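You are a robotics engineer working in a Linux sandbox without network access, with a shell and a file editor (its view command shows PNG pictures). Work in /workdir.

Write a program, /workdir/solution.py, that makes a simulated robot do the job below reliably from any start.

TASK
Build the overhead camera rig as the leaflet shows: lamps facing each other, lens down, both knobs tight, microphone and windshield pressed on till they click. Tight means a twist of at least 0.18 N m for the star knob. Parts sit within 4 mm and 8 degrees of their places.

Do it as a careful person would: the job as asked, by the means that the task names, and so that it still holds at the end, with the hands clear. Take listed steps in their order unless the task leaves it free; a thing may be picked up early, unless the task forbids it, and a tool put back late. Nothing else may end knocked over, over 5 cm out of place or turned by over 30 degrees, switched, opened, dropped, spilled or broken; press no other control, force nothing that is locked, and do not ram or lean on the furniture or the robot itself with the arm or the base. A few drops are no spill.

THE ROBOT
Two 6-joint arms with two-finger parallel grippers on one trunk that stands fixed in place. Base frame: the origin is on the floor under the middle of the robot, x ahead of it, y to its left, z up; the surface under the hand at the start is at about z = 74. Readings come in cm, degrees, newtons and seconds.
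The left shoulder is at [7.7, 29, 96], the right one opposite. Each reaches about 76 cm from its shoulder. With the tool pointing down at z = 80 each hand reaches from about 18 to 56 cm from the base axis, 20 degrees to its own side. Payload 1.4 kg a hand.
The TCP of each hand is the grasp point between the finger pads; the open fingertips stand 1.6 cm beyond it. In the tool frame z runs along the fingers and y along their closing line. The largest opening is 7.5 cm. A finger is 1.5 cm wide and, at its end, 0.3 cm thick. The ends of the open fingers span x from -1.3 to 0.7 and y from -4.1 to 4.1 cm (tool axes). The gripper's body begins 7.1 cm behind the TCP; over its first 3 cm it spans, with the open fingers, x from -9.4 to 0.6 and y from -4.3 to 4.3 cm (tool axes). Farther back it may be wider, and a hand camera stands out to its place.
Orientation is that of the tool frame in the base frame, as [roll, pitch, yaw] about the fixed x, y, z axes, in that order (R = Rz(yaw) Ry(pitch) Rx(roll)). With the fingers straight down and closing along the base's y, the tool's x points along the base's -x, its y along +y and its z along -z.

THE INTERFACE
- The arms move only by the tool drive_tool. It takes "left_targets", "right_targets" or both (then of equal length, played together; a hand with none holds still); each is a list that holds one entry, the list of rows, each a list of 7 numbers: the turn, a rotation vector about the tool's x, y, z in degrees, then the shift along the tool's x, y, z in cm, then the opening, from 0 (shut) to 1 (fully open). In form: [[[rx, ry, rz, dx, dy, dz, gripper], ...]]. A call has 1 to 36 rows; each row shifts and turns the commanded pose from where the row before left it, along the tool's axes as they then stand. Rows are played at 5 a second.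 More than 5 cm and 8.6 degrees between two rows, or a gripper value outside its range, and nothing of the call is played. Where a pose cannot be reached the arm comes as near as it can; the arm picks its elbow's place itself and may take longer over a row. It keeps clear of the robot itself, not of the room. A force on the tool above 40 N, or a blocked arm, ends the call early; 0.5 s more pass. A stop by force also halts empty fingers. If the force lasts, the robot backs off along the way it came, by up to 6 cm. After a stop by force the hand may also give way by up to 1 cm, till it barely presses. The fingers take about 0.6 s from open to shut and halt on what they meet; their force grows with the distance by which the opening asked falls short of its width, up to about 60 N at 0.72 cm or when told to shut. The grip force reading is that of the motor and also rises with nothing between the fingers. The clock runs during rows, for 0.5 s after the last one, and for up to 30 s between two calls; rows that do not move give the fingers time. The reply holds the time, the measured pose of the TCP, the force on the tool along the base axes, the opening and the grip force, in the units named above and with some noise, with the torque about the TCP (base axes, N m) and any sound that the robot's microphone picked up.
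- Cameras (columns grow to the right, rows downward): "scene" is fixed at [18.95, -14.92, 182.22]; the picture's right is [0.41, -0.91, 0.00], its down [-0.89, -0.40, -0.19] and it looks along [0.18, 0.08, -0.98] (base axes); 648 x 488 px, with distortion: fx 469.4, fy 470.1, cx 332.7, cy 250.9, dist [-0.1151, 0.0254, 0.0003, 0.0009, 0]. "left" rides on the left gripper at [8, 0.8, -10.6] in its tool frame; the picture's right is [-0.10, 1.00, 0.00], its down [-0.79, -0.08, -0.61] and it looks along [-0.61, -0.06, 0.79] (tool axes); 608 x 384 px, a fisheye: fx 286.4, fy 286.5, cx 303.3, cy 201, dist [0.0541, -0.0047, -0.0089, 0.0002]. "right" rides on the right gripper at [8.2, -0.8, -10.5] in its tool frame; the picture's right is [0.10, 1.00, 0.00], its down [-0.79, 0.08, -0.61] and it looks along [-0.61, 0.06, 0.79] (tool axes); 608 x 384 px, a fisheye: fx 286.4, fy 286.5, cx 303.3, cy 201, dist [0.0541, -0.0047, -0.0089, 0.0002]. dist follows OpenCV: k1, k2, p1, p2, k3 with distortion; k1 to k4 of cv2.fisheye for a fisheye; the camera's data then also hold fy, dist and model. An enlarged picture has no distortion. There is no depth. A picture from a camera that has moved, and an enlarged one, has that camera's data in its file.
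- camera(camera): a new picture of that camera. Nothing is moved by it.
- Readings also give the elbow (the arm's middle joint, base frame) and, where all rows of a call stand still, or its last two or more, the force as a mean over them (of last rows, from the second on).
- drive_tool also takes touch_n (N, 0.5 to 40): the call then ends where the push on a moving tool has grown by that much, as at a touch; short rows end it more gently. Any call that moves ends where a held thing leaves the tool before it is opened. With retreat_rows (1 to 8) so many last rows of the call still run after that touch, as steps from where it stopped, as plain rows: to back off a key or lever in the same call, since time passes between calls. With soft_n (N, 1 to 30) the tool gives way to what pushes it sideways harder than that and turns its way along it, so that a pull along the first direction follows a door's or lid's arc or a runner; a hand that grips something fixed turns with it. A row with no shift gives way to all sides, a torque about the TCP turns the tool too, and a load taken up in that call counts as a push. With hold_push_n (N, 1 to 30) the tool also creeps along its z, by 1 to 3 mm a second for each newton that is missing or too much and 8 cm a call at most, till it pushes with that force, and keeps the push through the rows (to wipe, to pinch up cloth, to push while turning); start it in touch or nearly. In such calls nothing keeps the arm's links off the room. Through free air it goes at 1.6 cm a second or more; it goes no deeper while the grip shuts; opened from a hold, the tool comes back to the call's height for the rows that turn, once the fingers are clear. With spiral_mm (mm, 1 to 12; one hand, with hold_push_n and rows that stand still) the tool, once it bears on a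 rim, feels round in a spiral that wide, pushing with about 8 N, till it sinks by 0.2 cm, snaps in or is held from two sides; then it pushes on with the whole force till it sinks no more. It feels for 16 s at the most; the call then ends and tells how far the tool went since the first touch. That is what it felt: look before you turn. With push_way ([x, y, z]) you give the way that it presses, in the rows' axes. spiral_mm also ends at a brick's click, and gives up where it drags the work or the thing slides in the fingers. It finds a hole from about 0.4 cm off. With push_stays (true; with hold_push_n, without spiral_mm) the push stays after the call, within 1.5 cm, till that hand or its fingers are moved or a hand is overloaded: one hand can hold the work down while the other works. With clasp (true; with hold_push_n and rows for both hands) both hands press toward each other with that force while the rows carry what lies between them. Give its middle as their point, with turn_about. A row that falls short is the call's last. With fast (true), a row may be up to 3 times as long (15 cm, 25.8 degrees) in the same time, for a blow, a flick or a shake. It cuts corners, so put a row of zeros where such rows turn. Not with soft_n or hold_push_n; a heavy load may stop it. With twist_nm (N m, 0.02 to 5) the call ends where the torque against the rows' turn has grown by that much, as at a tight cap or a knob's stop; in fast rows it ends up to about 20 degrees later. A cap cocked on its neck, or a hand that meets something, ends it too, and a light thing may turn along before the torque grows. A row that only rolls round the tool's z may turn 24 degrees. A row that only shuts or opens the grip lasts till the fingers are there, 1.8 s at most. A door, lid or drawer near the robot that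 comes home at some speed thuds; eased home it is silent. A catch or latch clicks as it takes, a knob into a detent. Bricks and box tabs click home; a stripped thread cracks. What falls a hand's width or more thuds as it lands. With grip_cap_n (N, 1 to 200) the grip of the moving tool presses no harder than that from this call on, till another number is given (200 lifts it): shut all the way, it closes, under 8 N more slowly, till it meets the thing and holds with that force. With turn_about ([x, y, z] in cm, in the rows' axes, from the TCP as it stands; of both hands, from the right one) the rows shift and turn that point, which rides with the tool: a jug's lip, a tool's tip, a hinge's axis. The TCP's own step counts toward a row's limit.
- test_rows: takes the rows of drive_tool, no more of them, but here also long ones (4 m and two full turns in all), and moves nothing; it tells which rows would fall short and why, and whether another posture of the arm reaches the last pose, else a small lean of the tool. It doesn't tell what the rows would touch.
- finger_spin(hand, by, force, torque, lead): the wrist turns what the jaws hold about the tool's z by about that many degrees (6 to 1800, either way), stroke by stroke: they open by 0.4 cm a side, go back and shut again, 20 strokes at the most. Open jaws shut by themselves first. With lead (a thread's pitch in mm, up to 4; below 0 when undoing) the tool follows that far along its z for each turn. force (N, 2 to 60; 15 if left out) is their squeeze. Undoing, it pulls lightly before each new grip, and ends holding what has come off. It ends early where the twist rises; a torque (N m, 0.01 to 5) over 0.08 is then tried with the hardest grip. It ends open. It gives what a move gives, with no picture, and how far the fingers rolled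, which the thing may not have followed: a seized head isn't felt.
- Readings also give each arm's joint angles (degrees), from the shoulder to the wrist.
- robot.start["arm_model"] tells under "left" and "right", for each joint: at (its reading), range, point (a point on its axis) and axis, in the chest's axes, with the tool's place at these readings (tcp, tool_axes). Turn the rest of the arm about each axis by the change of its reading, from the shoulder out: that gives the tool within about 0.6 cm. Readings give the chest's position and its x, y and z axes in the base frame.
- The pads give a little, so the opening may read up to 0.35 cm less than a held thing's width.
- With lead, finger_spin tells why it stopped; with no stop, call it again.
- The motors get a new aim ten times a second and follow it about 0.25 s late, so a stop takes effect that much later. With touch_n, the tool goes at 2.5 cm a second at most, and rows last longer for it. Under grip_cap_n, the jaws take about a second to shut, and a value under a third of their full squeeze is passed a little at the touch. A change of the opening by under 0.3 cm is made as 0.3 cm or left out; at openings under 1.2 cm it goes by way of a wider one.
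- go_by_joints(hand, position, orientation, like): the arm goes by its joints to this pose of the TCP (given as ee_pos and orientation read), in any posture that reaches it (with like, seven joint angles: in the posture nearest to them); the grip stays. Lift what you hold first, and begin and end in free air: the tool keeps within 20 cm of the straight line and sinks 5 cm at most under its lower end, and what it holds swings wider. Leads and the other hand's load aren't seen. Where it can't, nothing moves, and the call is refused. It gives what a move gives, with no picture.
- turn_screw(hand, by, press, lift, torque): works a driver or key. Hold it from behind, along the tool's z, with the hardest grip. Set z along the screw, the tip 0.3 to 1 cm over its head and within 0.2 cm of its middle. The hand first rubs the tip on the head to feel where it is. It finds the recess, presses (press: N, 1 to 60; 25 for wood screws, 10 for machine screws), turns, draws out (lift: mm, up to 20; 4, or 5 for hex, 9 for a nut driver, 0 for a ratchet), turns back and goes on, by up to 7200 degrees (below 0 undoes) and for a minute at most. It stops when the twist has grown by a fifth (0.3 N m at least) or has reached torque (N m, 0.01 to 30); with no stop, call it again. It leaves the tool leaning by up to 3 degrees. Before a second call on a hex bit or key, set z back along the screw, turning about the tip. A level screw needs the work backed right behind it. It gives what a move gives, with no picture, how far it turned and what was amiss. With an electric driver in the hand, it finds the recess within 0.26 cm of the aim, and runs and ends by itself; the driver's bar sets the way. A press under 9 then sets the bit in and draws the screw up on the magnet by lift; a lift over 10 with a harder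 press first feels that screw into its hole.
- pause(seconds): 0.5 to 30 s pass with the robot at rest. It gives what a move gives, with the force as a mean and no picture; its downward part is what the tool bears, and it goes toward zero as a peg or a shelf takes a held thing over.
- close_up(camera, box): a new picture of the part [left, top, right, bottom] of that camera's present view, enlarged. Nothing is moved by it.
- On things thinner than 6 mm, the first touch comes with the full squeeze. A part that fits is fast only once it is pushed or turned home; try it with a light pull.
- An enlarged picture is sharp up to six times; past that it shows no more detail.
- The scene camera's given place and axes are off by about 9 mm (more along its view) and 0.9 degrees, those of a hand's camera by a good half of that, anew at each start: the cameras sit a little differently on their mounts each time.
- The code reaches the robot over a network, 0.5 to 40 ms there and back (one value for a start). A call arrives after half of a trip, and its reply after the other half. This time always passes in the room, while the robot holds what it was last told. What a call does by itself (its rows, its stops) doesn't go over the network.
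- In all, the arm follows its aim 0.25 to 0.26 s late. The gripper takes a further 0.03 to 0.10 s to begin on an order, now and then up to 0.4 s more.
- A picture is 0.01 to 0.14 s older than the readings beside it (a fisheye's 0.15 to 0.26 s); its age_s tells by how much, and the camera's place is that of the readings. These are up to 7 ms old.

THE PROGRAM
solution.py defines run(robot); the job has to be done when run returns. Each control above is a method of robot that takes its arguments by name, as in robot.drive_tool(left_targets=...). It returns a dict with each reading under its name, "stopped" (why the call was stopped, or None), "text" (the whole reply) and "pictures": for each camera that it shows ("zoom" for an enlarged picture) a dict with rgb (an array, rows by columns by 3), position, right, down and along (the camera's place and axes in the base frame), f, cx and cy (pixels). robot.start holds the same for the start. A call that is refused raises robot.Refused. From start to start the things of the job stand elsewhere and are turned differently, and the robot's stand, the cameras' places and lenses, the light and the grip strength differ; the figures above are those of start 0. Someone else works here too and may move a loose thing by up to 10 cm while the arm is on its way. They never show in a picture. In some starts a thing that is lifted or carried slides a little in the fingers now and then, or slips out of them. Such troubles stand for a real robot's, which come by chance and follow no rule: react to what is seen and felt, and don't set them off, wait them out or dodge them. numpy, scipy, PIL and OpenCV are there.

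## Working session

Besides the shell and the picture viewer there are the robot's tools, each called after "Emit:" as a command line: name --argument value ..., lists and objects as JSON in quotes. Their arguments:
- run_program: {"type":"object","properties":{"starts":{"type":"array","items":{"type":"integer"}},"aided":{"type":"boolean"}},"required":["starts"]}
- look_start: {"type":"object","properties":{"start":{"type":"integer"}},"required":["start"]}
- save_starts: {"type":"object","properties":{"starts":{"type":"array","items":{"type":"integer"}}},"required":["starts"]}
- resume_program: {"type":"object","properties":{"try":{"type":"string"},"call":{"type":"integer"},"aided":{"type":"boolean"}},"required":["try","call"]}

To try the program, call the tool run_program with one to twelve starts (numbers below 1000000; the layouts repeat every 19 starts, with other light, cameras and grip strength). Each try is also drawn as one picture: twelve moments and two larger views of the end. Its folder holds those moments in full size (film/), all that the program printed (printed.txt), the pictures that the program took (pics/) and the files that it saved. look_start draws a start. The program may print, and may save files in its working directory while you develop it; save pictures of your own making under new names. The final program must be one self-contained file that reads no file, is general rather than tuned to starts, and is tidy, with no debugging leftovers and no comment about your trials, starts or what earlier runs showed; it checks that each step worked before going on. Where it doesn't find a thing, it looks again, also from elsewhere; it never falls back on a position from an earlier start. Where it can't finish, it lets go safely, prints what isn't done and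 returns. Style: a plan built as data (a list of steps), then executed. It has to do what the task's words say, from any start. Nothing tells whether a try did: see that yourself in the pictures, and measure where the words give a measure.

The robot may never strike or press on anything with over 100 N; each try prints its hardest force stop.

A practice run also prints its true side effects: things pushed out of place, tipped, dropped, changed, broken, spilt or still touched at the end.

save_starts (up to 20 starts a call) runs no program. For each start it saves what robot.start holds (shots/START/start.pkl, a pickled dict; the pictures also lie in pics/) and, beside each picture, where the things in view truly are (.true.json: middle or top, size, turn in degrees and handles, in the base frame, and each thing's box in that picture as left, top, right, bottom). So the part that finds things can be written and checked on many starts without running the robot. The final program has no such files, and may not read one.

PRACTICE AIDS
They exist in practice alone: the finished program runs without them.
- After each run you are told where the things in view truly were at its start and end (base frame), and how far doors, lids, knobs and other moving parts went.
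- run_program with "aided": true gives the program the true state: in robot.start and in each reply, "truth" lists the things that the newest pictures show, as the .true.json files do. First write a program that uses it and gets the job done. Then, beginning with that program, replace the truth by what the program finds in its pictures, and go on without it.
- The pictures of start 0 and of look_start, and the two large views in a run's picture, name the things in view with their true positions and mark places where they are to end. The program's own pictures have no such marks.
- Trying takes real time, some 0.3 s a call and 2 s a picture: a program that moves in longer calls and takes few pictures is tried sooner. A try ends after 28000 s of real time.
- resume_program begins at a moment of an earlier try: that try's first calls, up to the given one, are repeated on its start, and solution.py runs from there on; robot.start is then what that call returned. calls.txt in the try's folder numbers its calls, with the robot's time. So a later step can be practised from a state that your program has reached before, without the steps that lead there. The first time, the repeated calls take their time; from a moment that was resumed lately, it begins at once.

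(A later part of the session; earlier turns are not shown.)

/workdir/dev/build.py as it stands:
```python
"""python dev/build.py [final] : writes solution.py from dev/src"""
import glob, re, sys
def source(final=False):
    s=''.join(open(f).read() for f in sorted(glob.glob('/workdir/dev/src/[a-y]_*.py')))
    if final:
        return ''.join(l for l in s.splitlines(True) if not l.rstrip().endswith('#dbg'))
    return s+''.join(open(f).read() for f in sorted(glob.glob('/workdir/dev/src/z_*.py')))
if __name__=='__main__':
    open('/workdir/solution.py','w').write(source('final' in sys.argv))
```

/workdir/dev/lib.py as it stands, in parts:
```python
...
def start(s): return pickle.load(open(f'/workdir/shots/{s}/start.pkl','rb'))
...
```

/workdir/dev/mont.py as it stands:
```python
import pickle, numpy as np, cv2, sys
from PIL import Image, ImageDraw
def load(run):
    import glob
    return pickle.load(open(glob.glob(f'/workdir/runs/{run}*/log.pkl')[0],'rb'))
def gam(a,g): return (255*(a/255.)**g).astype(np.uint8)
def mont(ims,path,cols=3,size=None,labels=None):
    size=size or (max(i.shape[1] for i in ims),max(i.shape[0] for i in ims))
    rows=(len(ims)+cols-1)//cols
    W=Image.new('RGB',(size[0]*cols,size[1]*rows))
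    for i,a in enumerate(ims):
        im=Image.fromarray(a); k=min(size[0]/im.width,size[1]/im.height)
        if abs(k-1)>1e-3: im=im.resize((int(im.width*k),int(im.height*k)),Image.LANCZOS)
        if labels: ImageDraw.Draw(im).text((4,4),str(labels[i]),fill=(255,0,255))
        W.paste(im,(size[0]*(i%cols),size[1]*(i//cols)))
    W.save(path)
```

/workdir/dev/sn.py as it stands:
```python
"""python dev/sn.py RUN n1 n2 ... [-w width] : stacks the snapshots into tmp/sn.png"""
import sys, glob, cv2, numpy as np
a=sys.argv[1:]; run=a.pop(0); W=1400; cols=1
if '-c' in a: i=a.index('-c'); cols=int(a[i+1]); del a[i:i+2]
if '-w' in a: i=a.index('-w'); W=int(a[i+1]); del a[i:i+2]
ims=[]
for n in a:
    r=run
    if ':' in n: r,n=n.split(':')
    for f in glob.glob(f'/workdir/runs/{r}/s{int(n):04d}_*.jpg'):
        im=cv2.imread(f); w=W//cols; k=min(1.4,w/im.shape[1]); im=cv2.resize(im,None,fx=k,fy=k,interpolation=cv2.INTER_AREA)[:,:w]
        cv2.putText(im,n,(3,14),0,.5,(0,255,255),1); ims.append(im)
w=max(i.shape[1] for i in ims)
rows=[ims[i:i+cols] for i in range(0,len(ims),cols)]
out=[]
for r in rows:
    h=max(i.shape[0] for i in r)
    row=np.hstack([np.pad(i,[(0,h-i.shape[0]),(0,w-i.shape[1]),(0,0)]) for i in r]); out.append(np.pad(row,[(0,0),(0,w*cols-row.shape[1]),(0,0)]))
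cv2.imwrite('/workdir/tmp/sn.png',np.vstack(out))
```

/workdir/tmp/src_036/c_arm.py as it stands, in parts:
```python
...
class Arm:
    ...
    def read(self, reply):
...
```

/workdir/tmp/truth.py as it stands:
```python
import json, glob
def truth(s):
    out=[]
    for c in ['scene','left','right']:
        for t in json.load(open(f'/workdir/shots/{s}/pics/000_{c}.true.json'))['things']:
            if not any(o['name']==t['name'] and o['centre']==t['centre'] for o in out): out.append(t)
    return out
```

```bash
cd /workdir && cat dev/src/z_debug.py; cat dev/lib.py; cat dev/dry.py; ls dev runs | head -80
```

```text
def draw(view, things, others=(), g=.7, k=1):
    im = (255 * (view.rgb / 255.) ** g).astype(np.uint8)
    im = cv2.resize(im, None, fx=k, fy=k, interpolation=cv2.INTER_CUBIC)
    for thing in things:
        e = view.edges(thing, [*things, *others], 4 / k)
        if not e: continue
        e.match(.05)
        for p, o, w in zip(e.pixels, e.misses(), e.weight):
            cv2.circle(im, tuple(((p + .5) * k * 16 - 8).astype(int)), 14, (0, 60, 255) if abs(o) < 2.2 * e.noise and w > .2 else (255, 0, 0), -1, cv2.LINE_AA, 4)
    return im


import gzip, pickle, os, time, io
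np.set_printoptions(precision=2, suppress=True, linewidth=190)
DEBUG = dict(level=3, n=0, calls=0, time=0)


def note(*a, level=1):
    if level <= DEBUG['level']:
        with open('log.txt', 'a') if DEBUG.get('file', True) else nullcontext() as f:
            print(f"[{DEBUG['calls']} {DEBUG['time']:.0f}s]", *[round(float(x), 2) if isinstance(x, (float, np.floating)) else x for x in a], file=f)


def _globals():
    G = globals(); ids = {}
    for k, v in G.items():
        if isinstance(v, (type, Kind)) and getattr(v, '__module__', None) == __name__: ids[id(v)] = k
        if isinstance(v, Kind): ids[id(v.shape)] = k + '.shape'
        if getattr(v, '__globals__', None) is G: ids[id(v)] = k
    for i, step in enumerate(PLAN): ids[id(step)] = f'PLAN[{i}]'
    return ids


def dump(obj, path):
    ids = _globals()
    class P(pickle.Pickler):
        def persistent_id(self, o):
            return 'ROBOT' if isinstance(o, Counter) else ids.get(id(o))
    with gzip.open(path, 'wb', 1) as f: P(f).dump(obj)


def restore(path, robot=None):
    class U(pickle.Unpickler):
        def persistent_load(self, k): return robot if k == 'ROBOT' else eval(k, globals())
    return U((gzip.open if open(path, 'rb').read(2) == b'\x1f\x8b' else open)(path, 'rb')).load()


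def _view_state(self):
    d = dict(self.__dict__); d['rgb'] = d['rgb'].astype(np.uint8); del d['features']
    if 'classes' in d: d['classes'] = np.packbits(d['classes'] > 0, axis=-1)
    return d
def _view_set(self, d):
    self.__dict__.update(d); self.features = cv2.GaussianBlur(np.float32(self.rgb), (0, 0), .8) @ MIX.T
    if 'classes' in d: self.classes = np.unpackbits(self.classes, axis=-1)[..., :len(CLASSES) + 1] * np.uint8(255)
View.__getstate__, View.__setstate__ = _view_state, _view_set


def keep(name, obj):
    dump(obj, f"{name}_{DEBUG['calls']}.pkl")


def snap(tag, views, things, others=()):
    ims = [draw(v, things, others) for v in views]
    ims = [cv2.resize(im, None, fx=384 / im.shape[0], fy=384 / im.shape[0], interpolation=cv2.INTER_AREA) for im in ims]
    h = max(i.shape[0] for i in ims)
    cv2.imwrite(f"s{DEBUG['calls']:04d}_{tag.replace(' ', '_')}.jpg", np.hstack([np.pad(i, [(0, h - i.shape[0]), (0, 0), (0, 0)]) for i in ims])[..., ::-1])


class Counter:
    """Counts the calls made to the robot."""
    def __init__(self, robot): self.robot, self.start, self.Refused = robot, robot.start, robot.Refused
    def __getattr__(self, name):
        def call(**kw):
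            r = getattr(self.robot, name)(**kw)
            DEBUG['calls'] += 1; DEBUG['time'] = r.get('time_s', DEBUG['time'])
            if 'truth' in r: DEBUG['truth'] = r['truth']
            extra = [l for l in r['text'].split('\n') if not l.startswith(('left_', 'right_', 'chest', 'time_s', 'truth', 'left joints allow', 'right joints allow', 'stops so far'))] if name not in ('camera', 'close_up') else []
            if extra: note('   >>', ' | '.join(extra)[:400])
            return r
        return call


def resumed(robot):
    if robot.start.get('time_s', 9) > 1:
        b, first, DEBUG['calls'], rest = restore(open('/workdir/dev/resume.txt').read().strip(), robot)
        for t in b.scene.things: t.shape = t.kind.shape
        b.__dict__.setdefault('foreign', np.False_)
        if os.path.exists('/workdir/dev/trial.py'):
            exec(open('/workdir/dev/trial.py').read(), globals())
            trial(b, *rest)
        return b


def checkpoint(builder, *rest):
    dump((builder, DEBUG.get('step'), DEBUG['calls'], rest), f"cp_{DEBUG['calls']}.pkl")
    note('   checkpoint', level=3)


_init = Builder.__init__
Builder.__init__ = lambda self, robot: None if robot.start.get('time_s', 9) > 1 else _init(self, robot)
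import sys, pickle, time, json
sys.path[:0]=['/workdir/dev','/workdir/tmp']
from build import source
open('/workdir/tmp/_sol.py','w').write(source())
exec(compile(source(),'/workdir/tmp/_sol.py','exec'))
exec(open('/workdir/dev/mont.py').read())
from truth import truth
np.set_printoptions(precision=2,suppress=True,linewidth=190)
def start(s): return pickle.load(open(f'/workdir/shots/{s}/start.pkl','rb'))
KINDS={'square post':POST,'video lamp':LAMP,'orange filter':ORANGE_FILTER,'blue filter':BLUE_FILTER,'cross bar':BAR,'camera cradle':CRADLE,'little camera':CAMERA,'star knob':KNOB,'microphone':MICROPHONE,'windshield':WINDSHIELD,'rig base':BASE,'filter block':FILTER_BLOCK,'post block':POST_BLOCK}
BASES={5:(41.5,4),11:(51.5,-6),16:(46.5,-6)}
def true_thing(t):
    k=KINDS[t['name']]; c=t['centre']; y=t['yaw']
    if k is MICROPHONE and t['tilt']>45: T=at(c[0],c[1],TABLE)@rz(y+177)@k.rests[0]
    elif k is WINDSHIELD and t['tilt']>45: T=at(c[0],c[1],TABLE)@rz(y)@k.rests[0]
    else: T=at(c[0],c[1],t['foot_top_z'][0])@rz(y+{LAMP:180,BASE:90}.get(k,0))
    return Thing(k,T)
def true_things(s):
    th=[true_thing(t) for t in truth(s) if t['name'] in KINDS]
    if not any(t.kind is BASE for t in th): th.append(Thing(BASE,at(*BASES[s%19],TABLE)))
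    if not any(t.kind is POST_BLOCK for t in th):
        P=[t.T for t in th if t.kind is POST]; T=P[0].copy(); T[:3,3]=(P[0][:3,3]+P[1][:3,3])/2-[0,0,.6]; th.append(Thing(POST_BLOCK,T))
    if not any(t.kind is FILTER_BLOCK for t in th):
        P=[t.T for t in th if t.kind in(BLUE_FILTER,ORANGE_FILTER)]; T=P[0].copy(); T[:3,3]=(P[0][:3,3]+P[1][:3,3])/2-[0,0,.6]; th.append(Thing(FILTER_BLOCK,T))
    return th
exec(open('/workdir/dev/shapefit.py').read())
def start_view(s,n):
    C={**pickle.load(open('/workdir/tmp/camsa.pkl','rb')),**pickle.load(open('/workdir/tmp/camsb.pkl','rb'))}
    st=start(s); a=Arm(n,st); a.camera.T=C[s,n][2]; v=View(st['pictures'][n],a).freeze(); v.camera.T=C[s,n][0]; v.good=C[s,n][1]
    return v
DEBUG['file']=False
import glob
def got(run,name,i=-1): return restore(sorted(glob.glob(f'/workdir/runs/{run}/{name}_*.pkl'),key=lambda p:int(p.split('_')[-1][:-4]))[i])
exec(open('/workdir/dev/lib.py').read())
DEBUG['level']=0
HAVE={int(p.split('_')[-1][:-4])%19:p for p in glob.glob('/workdir/tmp/stock_*.pkl')}
def builder(s):
    if s in HAVE:
        b=restore(HAVE[s])
    else:
        b=Builder.__new__(Builder); b.arms=[Arm(n,start(s)) for n in ('left','right')]; b.scene=Scene(b.arms); b.built={}; b.letdowns=[]
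        b.scene.things=true_things(s); b.rig=b.all_of(BASE)[0]
        for t in b.scene.things:
            if t.kind is not BASE: t.stance=on_table
            if t.kind in BLOCK_OF: t.attach(b.all_of(BLOCK_OF[t.kind])[0]); t.stance=in_slot
        xy=grid(*FLOOR_PLAN); h=np.zeros(xy.shape[:2]); leaf=[t for t in truth(s) if t['name']=='leaflet']
        if leaf:
            c=leaf[0]['centre']; d=xy[...,0]-(c[0]-9.5); h=np.where((d>0)&(abs(xy[...,1]-c[1])<22),np.minimum(1.5+2.1*d,35),0)
        h[xy[...,1]>b.rig.T[1,3]+51]=10
        b.scene.furnish(h,(h==0)&(xy[...,0]>17.5)&(xy[...,1]>b.rig.T[1,3]-52)); b.leaf=bool(leaf)
    for t in b.scene.things: t.shape=t.kind.shape
    b.begun={}; b.scene.shunned=[]
    for a in b.arms: a.q=PARK; a.correct(a.bent_pose())
    return b
def plan(b,thing,step,direct=True):
    with b.foresee(step): seat=b.seat_for(step).world
    return plan_carry(b.scene,thing,seat,lambda:b.foresee(step),direct),seat
def way(b,arm,T):
    g=PARK if T is None else arm.solve(T); t=time.time()
    try: p,m=plan_path(b.scene,arm,g); r='' if m==MARGIN else f'~{m}'
    except Mishap: r=f'[NOWAY {b.scene.clearance(arm,np.array([arm.q,g]),arm.gap,load=arm.held)}]'
    arm.q=g; arm.correct(arm.bent_pose()); b.t+=time.time()-t
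    return r
def carry(b,thing,leg,seat):
    arm=leg.arm; arm.gap=min(7.5,leg.gap); b.scene.other(arm).q=ASIDE; arm.q=PARK
    r=way(b,arm,backed(standoff(thing.shape,leg.hold,arm.gap))(leg.pick))
    arm.q=arm.solve(raised(3+(thing.stance is in_slot))(leg.pick)); arm.correct(arm.bent_pose()); arm.gap=leg.width
    arm.held,thing.parent,thing.T=thing,arm.tool,inv(leg.hold); k=thing.kind
    if leg.stopover is None: P=b.best_pose(arm,seat_poses(k,seat),seat_ways(k,seat)); h=k.depth+2.5
    else: P=b.best_pose(arm,combine(leg.stopover,k.symmetries),[raised(3)]); h=3
    r+=','+way(b,arm,raised(h)(P)@leg.hold)
    arm.held,thing.parent,thing.T=None,None,P; arm.gap=min(7.5,leg.width+1.15)
    arm.q=arm.solve(backed(standoff(thing.shape,leg.hold,arm.gap))(P@leg.hold)); arm.correct(arm.bent_pose())
    r+=','+way(b,arm,None)
    return '' if r==',,' else '('+r+')'
def dry(s):
    b=builder(s); out=[]; b.t=0; t0=time.time()
    for step in PLAN:
        for later,thing in b.shut_in(step):
            leg,_=plan(b,thing,later,False); out.append(f'<{later.name} {leg.cost:.0f}>')
            if leg.arm: thing.T,thing.parent,thing.stance=leg.stopover,None,on_table
        thing=b.part_for(step); txt=''
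        for k in range(3):
            leg,seat=plan(b,thing,step); txt+=f'{leg.cost:.0f}'+(leg.arm.name[0] if leg.arm else '')
            if leg.arm: txt+=carry(b,thing,leg,seat)
            if leg.stopover is None: break
            thing.T,thing.parent,thing.stance=leg.stopover,None,on_table
        out.append(txt if leg.arm else f'!!{step.name}{txt}{thing.middle[:2].round()}')
        thing.T,thing.parent,thing.stance=seat,None,in_place; b.built[step.name]=thing
    print(s,'*' if s in HAVE else ' ' if b.leaf else '?',' '.join(out),f'({time.time()-t0:.0f}s, paths {b.t:.0f}s)',flush=True)
if __name__=='__main__' and len(sys.argv)>1:
    for s in eval(sys.argv[1]): dry(s)
dev:
all0.py
base0.py
bed.py
build.py
drops.py
dry.py
ed.py
exp1.py
exp2.py
firsts.py
lg
lib.py
lint.py
mont.py
replay.py
resume.txt
shapefit.py
shapes0.py
sn.py
src
st
stat.py
stock.py
vis0.py

runs:
029_start114
029_start115
029_start117
029_start118
029_start120
029_start121
029_start122
029_start123
029_start124
029_start126
029_start128
029_start131
030_start116
030_start117
030_start122
030_start123
030_start124
030_start127
030_start128
030_start130
030_start132
030_start133
030_start138
030_start150
031_start143
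031_start146
031_start149
031_start151
031_start152
031_start153
031_start156
031_start157
031_start158
031_start159
031_start163
031_start167
032_start151
033_start151
034_start151
035_start163
036_start170
036_start171
036_start172
036_start173
036_start175
036_start176
036_start180
036_start182
036_start183
036_start184
036_start187
036_start188
```

```bash
cd /workdir && export OMP_NUM_THREADS=1 && grep -h "out of reach" runs/0*/log.txt | cut -c1-220 | head -30; grep -c "out of reach" runs/0*/log.txt | grep -v ":0"; ls runs/036_start180 | grep -v "^s0" | head -50; sed -n 320,352p runs/036_start180/calls.txt | cut -c1-200
```

```text
[544 558s]    >> left hand out of reach, approached as far as the arm can: row 13 (row 13: joint 6 at its end (1 is at the shoulder); short by 0.2 cm and 4.0 degrees)
[545 559s]    >> left hand out of reach, approached as far as the arm can: row 1 (row 1: joint 6 at its end (1 is at the shoulder); short by 0.3 cm and 4.0 degrees)
[546 560s]    >> left hand out of reach, approached as far as the arm can: row 1 (row 1: joint 6 at its end (1 is at the shoulder); short by 0.3 cm and 4.0 degrees)
[547 561s]    >> left hand out of reach, approached as far as the arm can: row 1 (row 1: joint 6 at its end (1 is at the shoulder); short by 0.4 cm and 4.0 degrees)
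[341 411s] MISHAP the left lamp is out of reach
[377 484s] MISHAP the left lamp is out of reach
[455 650s] MISHAP the left lamp is out of reach
[583 908s] MISHAP the left lamp is out of reach
[751 728s]    >> right hand out of reach, approached as far as the arm can: row 1 (row 1: joint 4 at its end (1 is at the shoulder); short by 0.4 cm and 2.0 degrees)
[753 730s]    >> right hand out of reach, approached as far as the arm can: row 1 (row 1: joint 4 at its end (1 is at the shoulder); short by 0.9 cm and 1.0 degrees)
[774 741s]    >> right hand out of reach, approached as far as the arm can: row 1 (row 1: joint 4 at its end (1 is at the shoulder); short by 0.6 cm and 0.0 degrees)
[777 744s]    >> right hand out of reach, approached as far as the arm can: row 1 (row 1: joint 4 at its end (1 is at the shoulder); short by 0.4 cm and 0.0 degrees)
[781 748s]    >> right hand out of reach, approached as far as the arm can: row 1 (row 1: joint 4 at its end (1 is at the shoulder); short by 0.7 cm and 1.0 degrees)
[786 753s]    >> right hand out of reach, approached as far as the arm can: row 1 (row 1: joint 4 at its end (1 is at the shoulder); short by 0.8 cm and 1.0 degrees)
[789 756s]    >> right hand out of reach, approached as far as the arm can: row 1 (row 1: joint 4 at its end (1 is at the shoulder); short by 0.7 cm and 1.0 degrees)
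[793 761s]    >> right hand out of reach, approached as far as the arm can: row 1 (row 1: joint 4 at its end (1 is at the shoulder); short by 0.6 cm and 1.0 degrees)
[796 764s]    >> right hand out of reach, approached as far as the arm can: row 1 (row 1: joint 4 at its end (1 is at the shoulder); short by 1.0 cm and 0.0 degrees)
[800 770s]    >> right hand out of reach, approached as far as the arm can: row 1 (row 1: joint 4 at its end (1 is at the shoulder); short by 0.8 cm and 1.0 degrees)
[801 770s]    >> right hand out of reach, approached as far as the arm can: row 1 (row 1: joint 4 at its end (1 is at the shoulder); short by 0.6 cm and 1.0 degrees)
[802 771s]    >> right hand out of reach, approached as far as the arm can: row 1 (row 1: joint 4 at its end (1 is at the shoulder); short by 0.5 cm and 0.0 degrees)
[924 877s]    >> right hand out of reach, approached as far as the arm can: row 1 (row 1: joint 4 at its end (1 is at the shoulder); short by 0.4 cm and 1.0 degrees)
[985 926s]    >> right hand out of reach, approached as far as the arm can: row 1 (row 1: joint 4 at its end (1 is at the shoulder); short by 0.5 cm and 1.0 degrees)
[989 930s]    >> right hand out of reach, approached as far as the arm can: row 1 (row 1: joint 4 at its end (1 is at the shoulder); short by 0.9 cm and 0.0 degrees)
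[991 931s]    >> right hand out of reach, approached as far as the arm can: row 1 (row 1: joint 4 at its end (1 is at the shoulder); short by 0.4 cm and 1.0 degrees)
[994 935s]    >> right hand out of reach, approached as far as the arm can: row 1 (row 1: joint 4 at its end (1 is at the shoulder); short by 0.8 cm and 0.0 degrees)
[997 938s]    >> right hand out of reach, approached as far as the arm can: row 1 (row 1: joint 4 at its end (1 is at the shoulder); short by 0.6 cm and 1.0 degrees)
[1001 942s]    >> right hand out of reach, approached as far as the arm can: row 1 (row 1: joint 4 at its end (1 is at the shoulder); short by 0.6 cm and 0.0 degrees)
[1003 944s]    >> right hand out of reach, approached as far as the arm can: row 1 (row 1: joint 4 at its end (1 is at the shoulder); short by 0.5 cm and 1.0 degrees)
[1005 945s]    >> right hand out of reach, approached as far as the arm can: row 1 (row 1: joint 4 at its end (1 is at the shoulder); short by 0.5 cm and 1.0 degrees)
[1012 949s]    >> right hand out of reach, approached as far as the arm can: row 2 (row 2: joint 4 at its end (1 is at the shoulder); short by 0.6 cm and 0.0 degrees)
runs/029_start117/log.txt:4
runs/029_start123/log.txt:4
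runs/029_start124/log.txt:22
runs/029_start128/log.txt:5
runs/029_start131/log.txt:104
runs/030_start123/log.txt:4
runs/030_start124/log.txt:36
runs/030_start127/log.txt:2
runs/030_start133/log.txt:1
runs/031_start146/log.txt:3
runs/031_start167/log.txt:1
runs/036_start180/log.txt:2
calls.txt
cp_104.pkl
cp_119.pkl
cp_140.pkl
cp_179.pkl
cp_205.pkl
cp_225.pkl
cp_251.pkl
cp_270.pkl
cp_311.pkl
cp_331.pkl
cp_349.pkl
cp_383.pkl
cp_417.pkl
cp_447.pkl
cp_60.pkl
cp_76.pkl
film
film.png
log.txt
pics
printed.txt
solution.py
survey_383.pkl
survey_417.pkl
survey_447.pkl
survey_60.pkl
320 349.0 s drive_tool
321 350.1 s drive_tool
322 351.2 s drive_tool
323 352.3 s drive_tool
324 354.4 s drive_tool
325 356.4 s drive_tool
326 359.6 s drive_tool
327 361.8 s drive_tool
328 361.9 s camera
329 362.0 s close_up
330 362.0 s camera
331 362.1 s close_up
332 365.7 s drive_tool
333 366.8 s drive_tool
334 366.8 s camera
335 366.8 s close_up
336 366.9 s camera
337 366.9 s close_up
338 368.6 s drive_tool
339 369.7 s drive_tool
340 370.9 s drive_tool
341 372.0 s drive_tool
342 372.0 s camera
343 372.0 s close_up
344 372.0 s camera
345 372.0 s close_up
346 373.6 s drive_tool
347 374.7 s drive_tool
348 375.4 s drive_tool
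349 376.9 s drive_tool
350 379.3 s drive_tool
351 382.8 s drive_tool
352 384.3 s drive_tool
```

```bash
cd /workdir && export OMP_NUM_THREADS=1 && awk -F'[][ ]' '$2>=325 && $2<=350' runs/036_start180/log.txt | grep -E "lash|settle|relax" | cut -c1-260; cat > tmp/q1.py <<'E'
exec(open('/workdir/dev/lib.py').read())
st=start(0)
print(json.dumps(st['arm_model'],indent=0)[:100])
for j in st['arm_model']['right']['joints'] if isinstance(st['arm_model']['right'],dict) and 'joints' in st['arm_model']['right'] else [st['arm_model']['right']]: print(j)
print(st['text'][:3000])
E
python tmp/q1.py
```

```text
[331 362s]       lash right [ 50.07  63.28  16.54  81.38 101.81  50.21] [ 0.15  0.25 -0.3   0.3   0.34  0.3 ] [ -16.2  -435.3   950.91 -487.69   34.78  -16.22] [ 0.01  0.04 -0.57  0.    0.    0.01]
[332 366s]       settle [-1.48  4.18  1.88] 0.55 [-1.2 -1.7 -0.3]
[333 367s]       settle [-0.46  1.2   1.63] 0.36 [-0.7 -2.3 -1. ]
[337 367s]       lash right [ 49.38  63.35  22.19  74.91 102.02  52.24] [ 0.15  0.25 -0.3   0.3  -0.35  0.24] [ -35.91 -423.08  925.23 -501.23    4.83  -16.1 ] [0. 0. 0. 0. 0. 0.]
[338 369s]       settle [0.08 5.85 6.73] 0.79 [ 5.1  7.3 -0.2]
[339 370s]       settle [3.37 0.9  0.26] 0.13 [ 0.7  0.8 -1. ]
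[340 371s]       settle [1.44 3.01 2.53] 0.48 [1.1 1.  0. ]
[341 372s]       settle [1.84 1.57 0.49] 0.2 [-0.8 -0.2 -0.7]
[345 372s]       lash right [ 50.11  64.88  19.5   76.62 102.92  52.24] [-0.14  0.25 -0.3   0.3  -0.2   0.29] [ -35.11 -587.5  1261.31 -675.02   -4.57  -16.6 ] [0. 0. 0. 0. 0. 0.]
[346 374s]       settle [3.38 4.65 4.2 ] 0.36 [ 0.6  1.8 -0.3]
[347 375s]       settle [ 2.49  1.57 -8.19] 1.25 [-0.5 -1.5  0.5]
[348 375s]       settle [ 2.49  1.57 -8.19] 1.25 [ 0.  -1.1  1. ]
{
"left": {
"at": [
29.34,
12.91,
0.0,
84.75,
82.2,
89.57,
29.16
],
"range": [
[
-148.0,
173.0
],
[

{'at': [29.12, 12.73, 0.0, 94.64, 72.47, 89.72, 29.15], 'range': [[-148.0, 173.0], [-88.0, 118.0], [0.0, 0.0], [2.0, 175.0], [-88.0, 88.0], [2.0, 178.0], [-118.0, 118.0]], 'point': [[6.0, -30.0, -4.09], [7.75, -29.02, 0.0], [7.75, -29.02, 0.0], [12.83, -26.19, 25.75], [34.82, -13.95, 24.16], [38.29, -12.01, 16.77], [34.84, -13.92, 13.23]], 'axis': [[0.0, 0.0, 1.0], [-0.4866, 0.8736, 0.0], [0.0, 0.0, 0.0], [-0.4866, 0.8736, 0.0], [-0.4866, 0.8736, 0.0], [-0.8736, -0.4866, -0.0029], [0.0001, 0.0057, -1.0]], 'slides': [False, False, False, False, False, False, False], 'tcp': [30.44, -13.84, 0.13], 'tool_axes': [[-1.0, 0.0007, -0.0001], [0.0007, 1.0, 0.0057], [0.0001, 0.0057, -1.0]]}
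time_s: 0.0
left_ee_pos: [30.35, 13.75, 100.37]
left_orientation: [-179.6, -0.1, 179.8]
left_force: [-0.3, 0.0, 0.1]
left_torque: [-0.03, 0.03, 0.01]
left_finger_gap: 7.49
left_grasp_force: 0.1
left_joint angles: [29.3, 12.9, 0.0, 84.7, 82.2, 89.6, 29.2]
left_elbow: [12.91, 26.11, 121.7]
right_ee_pos: [30.44, -13.84, 96.13]
right_orientation: [179.7, 0.0, 180.0]
right_force: [-0.5, 0.1, 0.3]
right_torque: [-0.03, 0.05, -0.03]
right_finger_gap: 7.49
right_grasp_force: 0.0
right_joint angles: [29.1, 12.7, 0.0, 94.6, 72.5, 89.7, 29.2]
right_elbow: [12.78, -26.19, 121.82]
chest position: [0.01, -0.0, 96.0]
chest axes: [[1.0, 0.0, 0.0], [0.0, 1.0, 0.0], [0.0, 0.0, 1.0]]
```

```bash
cd /workdir && grep -n -E "== |MISHAP|leg " runs/036_start171/log.txt | cut -c1-220 | sed -n 14,60p
```

```text
332:[363 397s]    leg right 2.56 width 0.3 lean 5.52 5.0 hold [-0.03  0.    6.15] via None
369:[409 436s] == right post
374:[413 444s]    leg right 3.22 width 2 lean 39.45 40.0 hold [-0.8   0.   10.31] via None
413:[460 488s] == left post
418:[464 494s]    leg left 2.3 width 2 lean 24.5 25.0 hold [-0.56  0.   10.36] via None
465:[520 539s] == cross bar
470:[524 547s]    leg right 9.73 width 5.5 lean 7.63 10.0 hold [2.07 0.   1.86] via None
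477:[534 561s] MISHAP the fingers missed the cross bar
482:[537 564s]    leg right 9.68 width 5.5 lean 7.55 10.0 hold [2.07 0.   1.86] via None
489:[547 578s] MISHAP the fingers missed the cross bar
507:[595 639s]    leg right 10.57 width 2.55 lean 4.18 5.0 hold [5.53 0.   1.81] via None
608:[725 751s] MISHAP the cross bar does not sit right
612:[728 755s]    leg right 2.8 width 5.5 lean 19.06 15.0 hold [-0.1   0.    1.85] via None
631:[752 776s] MISHAP the cross bar does not go home
655:[808 844s]    leg left 4.61 width 5.5 lean 34.91 35.0 hold [-0.23  0.    1.8 ] via None
690:[856 885s] == right knob
695:[860 893s]    leg right 4.48 width 3.3 lean 29.97 30.0 hold [-0.2   0.    2.04] via None
776:[988 1172s] == left knob
781:[992 1176s]    leg left 4.04 width 3.3 lean 20.0 20.0 hold [-0.14  0.    2.06] via None
872:[1145 1497s] == cradle
878:[1149 1502s]    leg right 3.18 width 4.9 lean 20.07 20.0 hold [0.14 0.   3.11] via None
910:[1189 1541s] == camera
916:[1193 1550s]    leg left 7.05 width 4.0 lean 25.05 25.0 hold [0.17 0.   4.17] via [28. 16. 74.]
931:[1212 1572s]    leg right 3.22 width 5.8 lean 20.01 20.0 hold [-0.   -0.14  4.11] via None
```

```bash
cd /workdir && awk -F'[][ ]' '$2>=465 && $2<=690' runs/036_start171/log.txt | grep -v -E "lash|relax|lookout|score|locate" | cut -c1-230 | sed 's/  */ /g; s/0\./\./g'
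```

```text
[468 498s] measure post [.89 .96 .54] .89 moved [ .05 .04 .06 -. .24 .04] left [ .02 -. -.02 .07 -.09 -.01]
[469 500s] settle [-2.38 2.31 -2.39] .46 [-.8 .8 .7]
[470 501s] settle [.32 .82 .89] .07 [-1.3 -.2 -.3]
[471 502s] shut 1.93 for 2
[472 504s] best pose .73
[478 509s] trials [.93 .91 .91 .9 .91 .91 .44 .4 .47 .38 .83 .44 .47 .46]
[478 509s] measure post [.88 .95] .44 moved [.09 .11 .14 .93 .17 .45] left [ . -.03 .05 -.03 .08 -.04] right [-.02 .07 .32 .11 .09 .1 ]
[478 509s] checkpoint
[479 517s] settle [ 2.47 .84 -.22] .31 [ 2.1 -.3 -.6]
[480 518s] settle [-1.49 1.12 -2.58] .6 [ . -.1 -1.9]
[481 520s] settle [ 1.98 -.13 1.46] .39 [-4. 3.6 -3. ]
[482 521s] settle [-.72 -.79 -.41] .25 [-1.3 .8 -.5]
[486 521s] measure post [.9 .95] .49 moved [ .01 -.02 .01 -.11 -.1 -.06] left [ .03 -.12 -.06 .01 -.04 .08] right [-.02 .06 .1 .06 -.01 .01]
[486 521s] line up .9 [ .04 .11 4.69 .18 .16 -.08] [-.04 -.13 .05 -.08 -.14 -.14]
[487 522s] settle [ .06 -1.84 2.67] .54 [-3.5 3.2 -.8]
[488 523s] settle [ 1.49 .58 -.22] .32 [-1.3 .1 -.8]
[492 523s] measure post [.89 .94] .62 moved [ . -. -.01 -.01 .08 -.09] left [-.07 .16 .03 -.16 -.12 -.22] right [-.02 .02 .01 .03 .01 -.03]
[492 523s] line up .6 [-.19 -.05 4.37 .1 .21 -.22] [ .1 .16 -.01 .04 -.04 .18]
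[493 525s] settle [-.49 1.09 -.35] .31 [-.9 .9 -1.6]
[497 525s] measure post [.91 .94] .48 moved [-. -. -. -.02 -.01 . ] left [-.03 .03 .03 -.05 .02 -.03] right [-.01 .02 .01 .03 .02 -.01]
[497 525s] line up .6 [ .09 -.15 4.39 -.23 -.21 -.01] [ .04 .04 -.01 .01 .01 .05]
[498 526s] settle [ 2.08 -1.54 3.83] .39 [-.3 .9 -2. ]
[499 527s] settle [-.68 -.42 -.28] .26 [-1.4 1.7 -.4]
[500 529s] at [-.02 .02 3.37 .29 -.17 -.22] [.8 .6 .9]
[504 529s] measure post [.91 .95] .82 moved [ .03 -.01 . -.02 -.06 -.1 ] left [ . .02 -.01 . .01 .03] right [-.01 .01 .01 .03 .04 .02]
[505 530s] sink 1.0 [ .03 .06 2.48 .22 -.03 .03] [.3 .2 .5]
[506 531s] sink 1.0 [ .06 .02 1.68 .24 -.17 .04] [ .2 .6 -.1]
[507 532s] sink 1.0 [ .02 .01 .74 .24 -.05 -.06] [-.6 .6 -.1]
[508 534s] sink 1.0 [ .09 .03 -.08 .31 .02 -.02] [ 1.7 -.3 2.2]
[509 535s] sink 3.4 [ .15 .07 -.08 .17 -.08 .15] [.1 1.7 2.6]
[514 536s] measure post [.86 .93] .72 moved [-.02 . .01 .02 -.04 -.05] left [ .1 -.22 -.09 .03 -.01 .15] right [ .01 .01 -.02 .03 -.03 -.02]
[514 536s] sunk [ .02 .02 -.03 .56 .06 -.05] 0
[520 539s] trials [.94 .79 .92]
[520 539s] measure post [.87 .94] .77 moved [-.01 -.01 -.02 -.57 .35 -.03] left [-.09 .22 .1 -.09 -.02 -.11] right [ .05 -.04 -.05 -.06 -.16 -.08]
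[520 539s] seated [ .01 . -.06 -.01 .4 -.08]
[520 539s] == cross bar
[520 539s] checkpoint
[524 547s] measure cross bar [.75 .89] .75 moved [ .04 -.03 -. -.03 .02 .1 ] right [-.26 -.14 -.07 -.26 .12 .1 ]
[524 547s] leg right 9.73 width 5.5 lean 7.63 1.0 hold [2.07 . 1.86] via None
[528 552s] measure cross bar [.94 .87] .91 moved [ .02 .03 .01 -.04 .08 -.19] right [-.01 -.02 .08 -.16 .02 -.05]
[529 554s] settle [-1.49 -2.22 -5.33] .88 [ .8 -3. 8.7]
[530 555s] settle [-1.78 -2.19 -4.47] .79 [-.3 -4.4 1.5]
[531 556s] blocked [-8.47 -8.32 -9.88] [-.2 -1.1 .5]
[532 558s] shut .0 for 5.5
[534 561s] MISHAP the fingers missed the cross bar
[534 561s] checkpoint
[537 564s] measure cross bar [.75 .91] .71 moved [-.04 -.01 -. -.03 -.01 .23] right [-.35 -.1 -.06 -.11 .44 -.02]
[537 564s] leg right 9.68 width 5.5 lean 7.55 1.0 hold [2.07 . 1.86] via None
[541 569s] measure cross bar [.92 .88] .91 moved [ .05 .01 .01 -.03 .06 -.22] right [-.03 .01 .08 -.16 .16 .09]
[542 572s] settle [-.86 -.49 -5.47] .49 [ .8 -2.3 7.2]
[543 573s] settle [-.84 -.62 -4.69] .6 [ .5 -4.7 12.1]
[544 574s] blocked [-2.44 -1.75 -7.37] [-.5 .7 -1.4]
[545 576s] shut .0 for 5.5
[547 578s] MISHAP the fingers missed the cross bar
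[547 578s] checkpoint
[551 584s] trials [.94 .78 .92]
[551 584s] measure post [.87 .92] .72 moved [ . . .01 .21 .67 -.44] left [-. -.02 .07 .02 .05 .06]
[551 584s] seated [ .03 .04 -.01 .74 .21 -.57]
[554 588s] trials [.99 .92 .96]
[554 588s] measure post [.89 .9 ] .89 moved [-.11 .07 .04 .43 .31 .31] left [ .01 -.06 .08 .08 -.11 .06]
[554 588s] seated [-.1 .07 -.01 .42 .71 .23]
[592 632s] trials [.86 .86]
[592 632s] rig .86 .62 [ .1 .01 -. -. . .05]
[595 639s] measure cross bar [.89 .87] .87 moved [ .01 -.05 . -.05 -.03 .06] right [-.23 -.08 -.03 -.02 -.13 .15]
[595 639s] leg right 1.57 width 2.55 lean 4.18 5.0 hold [5.53 . 1.81] via None
[599 644s] measure cross bar [.9 .86] .9 moved [-.05 -.02 .01 -.01 -.12 .12] right [ .03 .01 .06 .17 -.01 -.11]
[600 646s] settle [.19 .06 2.62] .65 [ 2. 4.4 -.9]
[601 647s] settle [2.14 1.83 2.43] .73 [ . .4 -.1]
[602 648s] settle [1.14 .8 2.16] .12 [-.5 .3 -.6]
[603 650s] settle [-.97 -.44 -.48] .25 [. . .6]
[604 651s] shut 2.55 for 2.55
[605 653s] best pose .8
[612 663s] trials [.93 .92 .91 .4 .91 .91 .36 .36 .27 .39 .48 .36 .3 .3 ]
[612 663s] measure cross bar [.95 .76 .87 .85] .48 moved [-.02 -.02 -.29 -.66 .85 -.12] left [-.04 .1 .05 .15 .05 -.07] right [-.17 .01 .1 .03 .29 .08]
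[612 663s] checkpoint
[613 675s] settle [.56 .31 .15] .71 [ 2.3 .4 -1.5]
[618 675s] measure cross bar [.92 .76 .86 .84] .78 moved [ . -. -.03 -.06 -.14 -.02] left [-.01 . .01 .04 .02 -.01] right [-.21 .05 -.02 -.01 .03 .14]
[618 675s] line up .9 [ .03 -.06 2.69 -.67 .05 -.21] [ .22 .09 -.04 -.06 -.11 -.22]
[619 677s] settle [-.09 1.22 -.33] .5 [ 1.8 .5 -1.1]
[624 677s] measure cross bar [.93 .76 .87 .8 ] .84 moved [-.01 -.01 .03 -.17 .09 .12] left [-.03 -.02 .02 -.04 .07 . ] right [ .03 .01 -. -.06 .04 -.03]
[624 677s] line up .6 [ .13 .04 2.42 .46 -.18 -.06] [-.02 .01 .02 -.11 .12 .19]
[625 679s] settle [ .34 -.91 -.98] .27 [ .3 -.3 -.7]
[626 680s] settle [ .45 1.04 -.45] .56 [-.2 -.1 -2.2]
[627 681s] settle [ .38 .72 -.08] .07 [-1.6 -.3 -2.6]
[628 682s] at [-.19 -.07 1.35 -.24 .45 -.07] [ .8 -.2 .2]
[633 682s] measure cross bar [.92 .82 .86 .8 ] .64 moved [-.01 -.01 .09 -.17 .97 .01] left [ .01 -.03 -. -.07 -.02 .01] right [ .04 .03 -.02 .01 -.01 -.03]
[636 686s] settle [-1.32 -.58 -3.11] .32 [ .3 -.8 -.8]
[637 688s] settle [ .48 -.55 -.45] .34 [ .5 .5 -.9]
[638 689s] at [ .1 -.07 1.78 -.2 .07 .22] [.8 .5 1.2]
[641 692s] settle [-.44 .39 -2.09] .36 [ 2.3 .6 -1. ]
[642 693s] settle [-.43 .38 .02] .31 [ 1. .5 -.3]
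[643 695s] at [ . -.01 1.77 .07 .09 -.19] [ . -.7 3.5]
[646 698s] settle [.14 .25 1.16] .36 [ . -1.7 -.9]
[647 700s] at [.03 . 1.75 .46 .03 .11] [2.5 .8 3.1]
[650 703s] settle [-.68 -.34 -2.95] .39 [-.2 -.2 -1.8]
[655 703s] measure cross bar [.91 .77 .87 .8 ] .65 moved [ . .01 -.03 .58 -.21 .06] left [ .02 .01 -.03 .04 -.03 .01] right [-.02 . -.04 .13 .08 -.03]
[655 703s] line up .9 [-.04 .08 3.02 .32 .23 -.01] [-.14 .05 .01 .46 -.13 .1 ]
[656 705s] settle [ 1.05 -.27 1.19] .13 [-.5 .2 -1.3]
[661 705s] measure cross bar [.93 .76 .87 .8 ] .62 moved [-. -. . -.35 -.01 -.01] left [-. -.02 -. -.03 .02 -.01] right [ .11 -.05 .01 .02 -.01 -.13]
[661 705s] line up .6 [-.03 -.11 2.29 -.01 .12 . ] [-.13 -.07 -. -.36 -.02 .12]
[662 706s] settle [-1. .56 -.6 ] .23 [-1.9 -.5 -2.7]
[667 706s] measure cross bar [.94 .77 .87 .8 ] .67 moved [ . -. .01 -.08 .05 -.01] left [-.01 -.01 . -.02 .02 -.03] right [ .05 -.02 .03 -.04 . -.07]
[667 706s] line up .6 [ .06 .1 2.44 .12 -.19 .03] [-.05 -.03 -.03 -.04 .05 . ]
[668 708s] settle [-.49 -.41 1.63] .3 [ .1 1. -1.2]
[669 709s] settle [-.25 .85 .93] .37 [-.3 .2 -3.4]
[670 710s] settle [-.8 -.59 .59] .33 [ 1.6 .7 -2.3]
[671 711s] settle [ .65 .93 -.76] .36 [ 1.7 1.1 -1.5]
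[673 714s] at [-.09 -.05 1.22 -.19 .2 .35] [-.2 . .3]
[678 714s] measure cross bar [.9 .81 .87 .8 ] .41 moved [-. -.01 .12 -.73 .35 .06] left [ .01 -.01 -. -.05 -.05 -.02] right [-.09 .07 .16 -.1 -.26 .12]
[679 715s] sink 1.0 [-.08 -.08 .52 .14 .82 -. ] [1.7 . 1.5]
[680 716s] sink 1.0 [-.1 -.03 .5 .57 .78 -.11] [ 2. -.8 4.2]
[681 718s] sink 3.4 [-.1 -.03 .45 .39 .59 .03] [-1.3 -.6 1.2]
[682 719s] sink 6.76 [ .02 -. .4 .21 -.29 .1 ] [-.1 -.6 6.7]
[683 720s] sink 8 [ .12 .01 .4 .26 -.25 .21] [-1.2 .2 7.7]
[689 721s] trials [.57 .48 .5 .43 .45]
[689 721s] measure cross bar [.66 .79 .79 .8 ] .36 moved [ .03 .03 .03 .28 .87 -.08] left [ . -. -.01 .02 .02 .01] right [-.02 .01 .12 .05 -.22 .01]
[689 721s] sunk [.07 .05 .29 .46 .27 .09] 0
[690 724s] sink 1.0 [ .02 .11 .25 .51 .21 -.01] [-2.5 -.7 .2]
```

```bash
cd /workdir && ls runs/036_start171/s04[6-9]* runs/036_start171/s05* runs/036_start171/s06*; python dev/sn.py 036_start171 470 490 -c 1 -w 1500
```

```text
runs/036_start171/s0460_post.jpg
runs/036_start171/s0464_post.jpg
runs/036_start171/s0468_post.jpg
runs/036_start171/s0478_post.jpg
runs/036_start171/s0486_post.jpg
runs/036_start171/s0492_post.jpg
runs/036_start171/s0497_post.jpg
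runs/036_start171/s0504_post.jpg
runs/036_start171/s0514_post.jpg
runs/036_start171/s0520_post.jpg
runs/036_start171/s0524_cross_bar.jpg
runs/036_start171/s0528_cross_bar.jpg
runs/036_start171/s0537_cross_bar.jpg
runs/036_start171/s0541_cross_bar.jpg
runs/036_start171/s0551_post.jpg
runs/036_start171/s0554_post.jpg
runs/036_start171/s0595_cross_bar.jpg
runs/036_start171/s0599_cross_bar.jpg
runs/036_start171/s0612_cross_bar.jpg
runs/036_start171/s0618_cross_bar.jpg
runs/036_start171/s0624_cross_bar.jpg
runs/036_start171/s0633_cross_bar.jpg
runs/036_start171/s0655_cross_bar.jpg
runs/036_start171/s0661_cross_bar.jpg
runs/036_start171/s0667_cross_bar.jpg
runs/036_start171/s0678_cross_bar.jpg
runs/036_start171/s0689_cross_bar.jpg
runs/036_start171/s0699_cross_bar.jpgTraceback (most recent call last):
  File "/workdir/dev/sn.py", line 13, in <module>
    w=max(i.shape[1] for i in ims)
ValueError: max() iterable argument is empty
```

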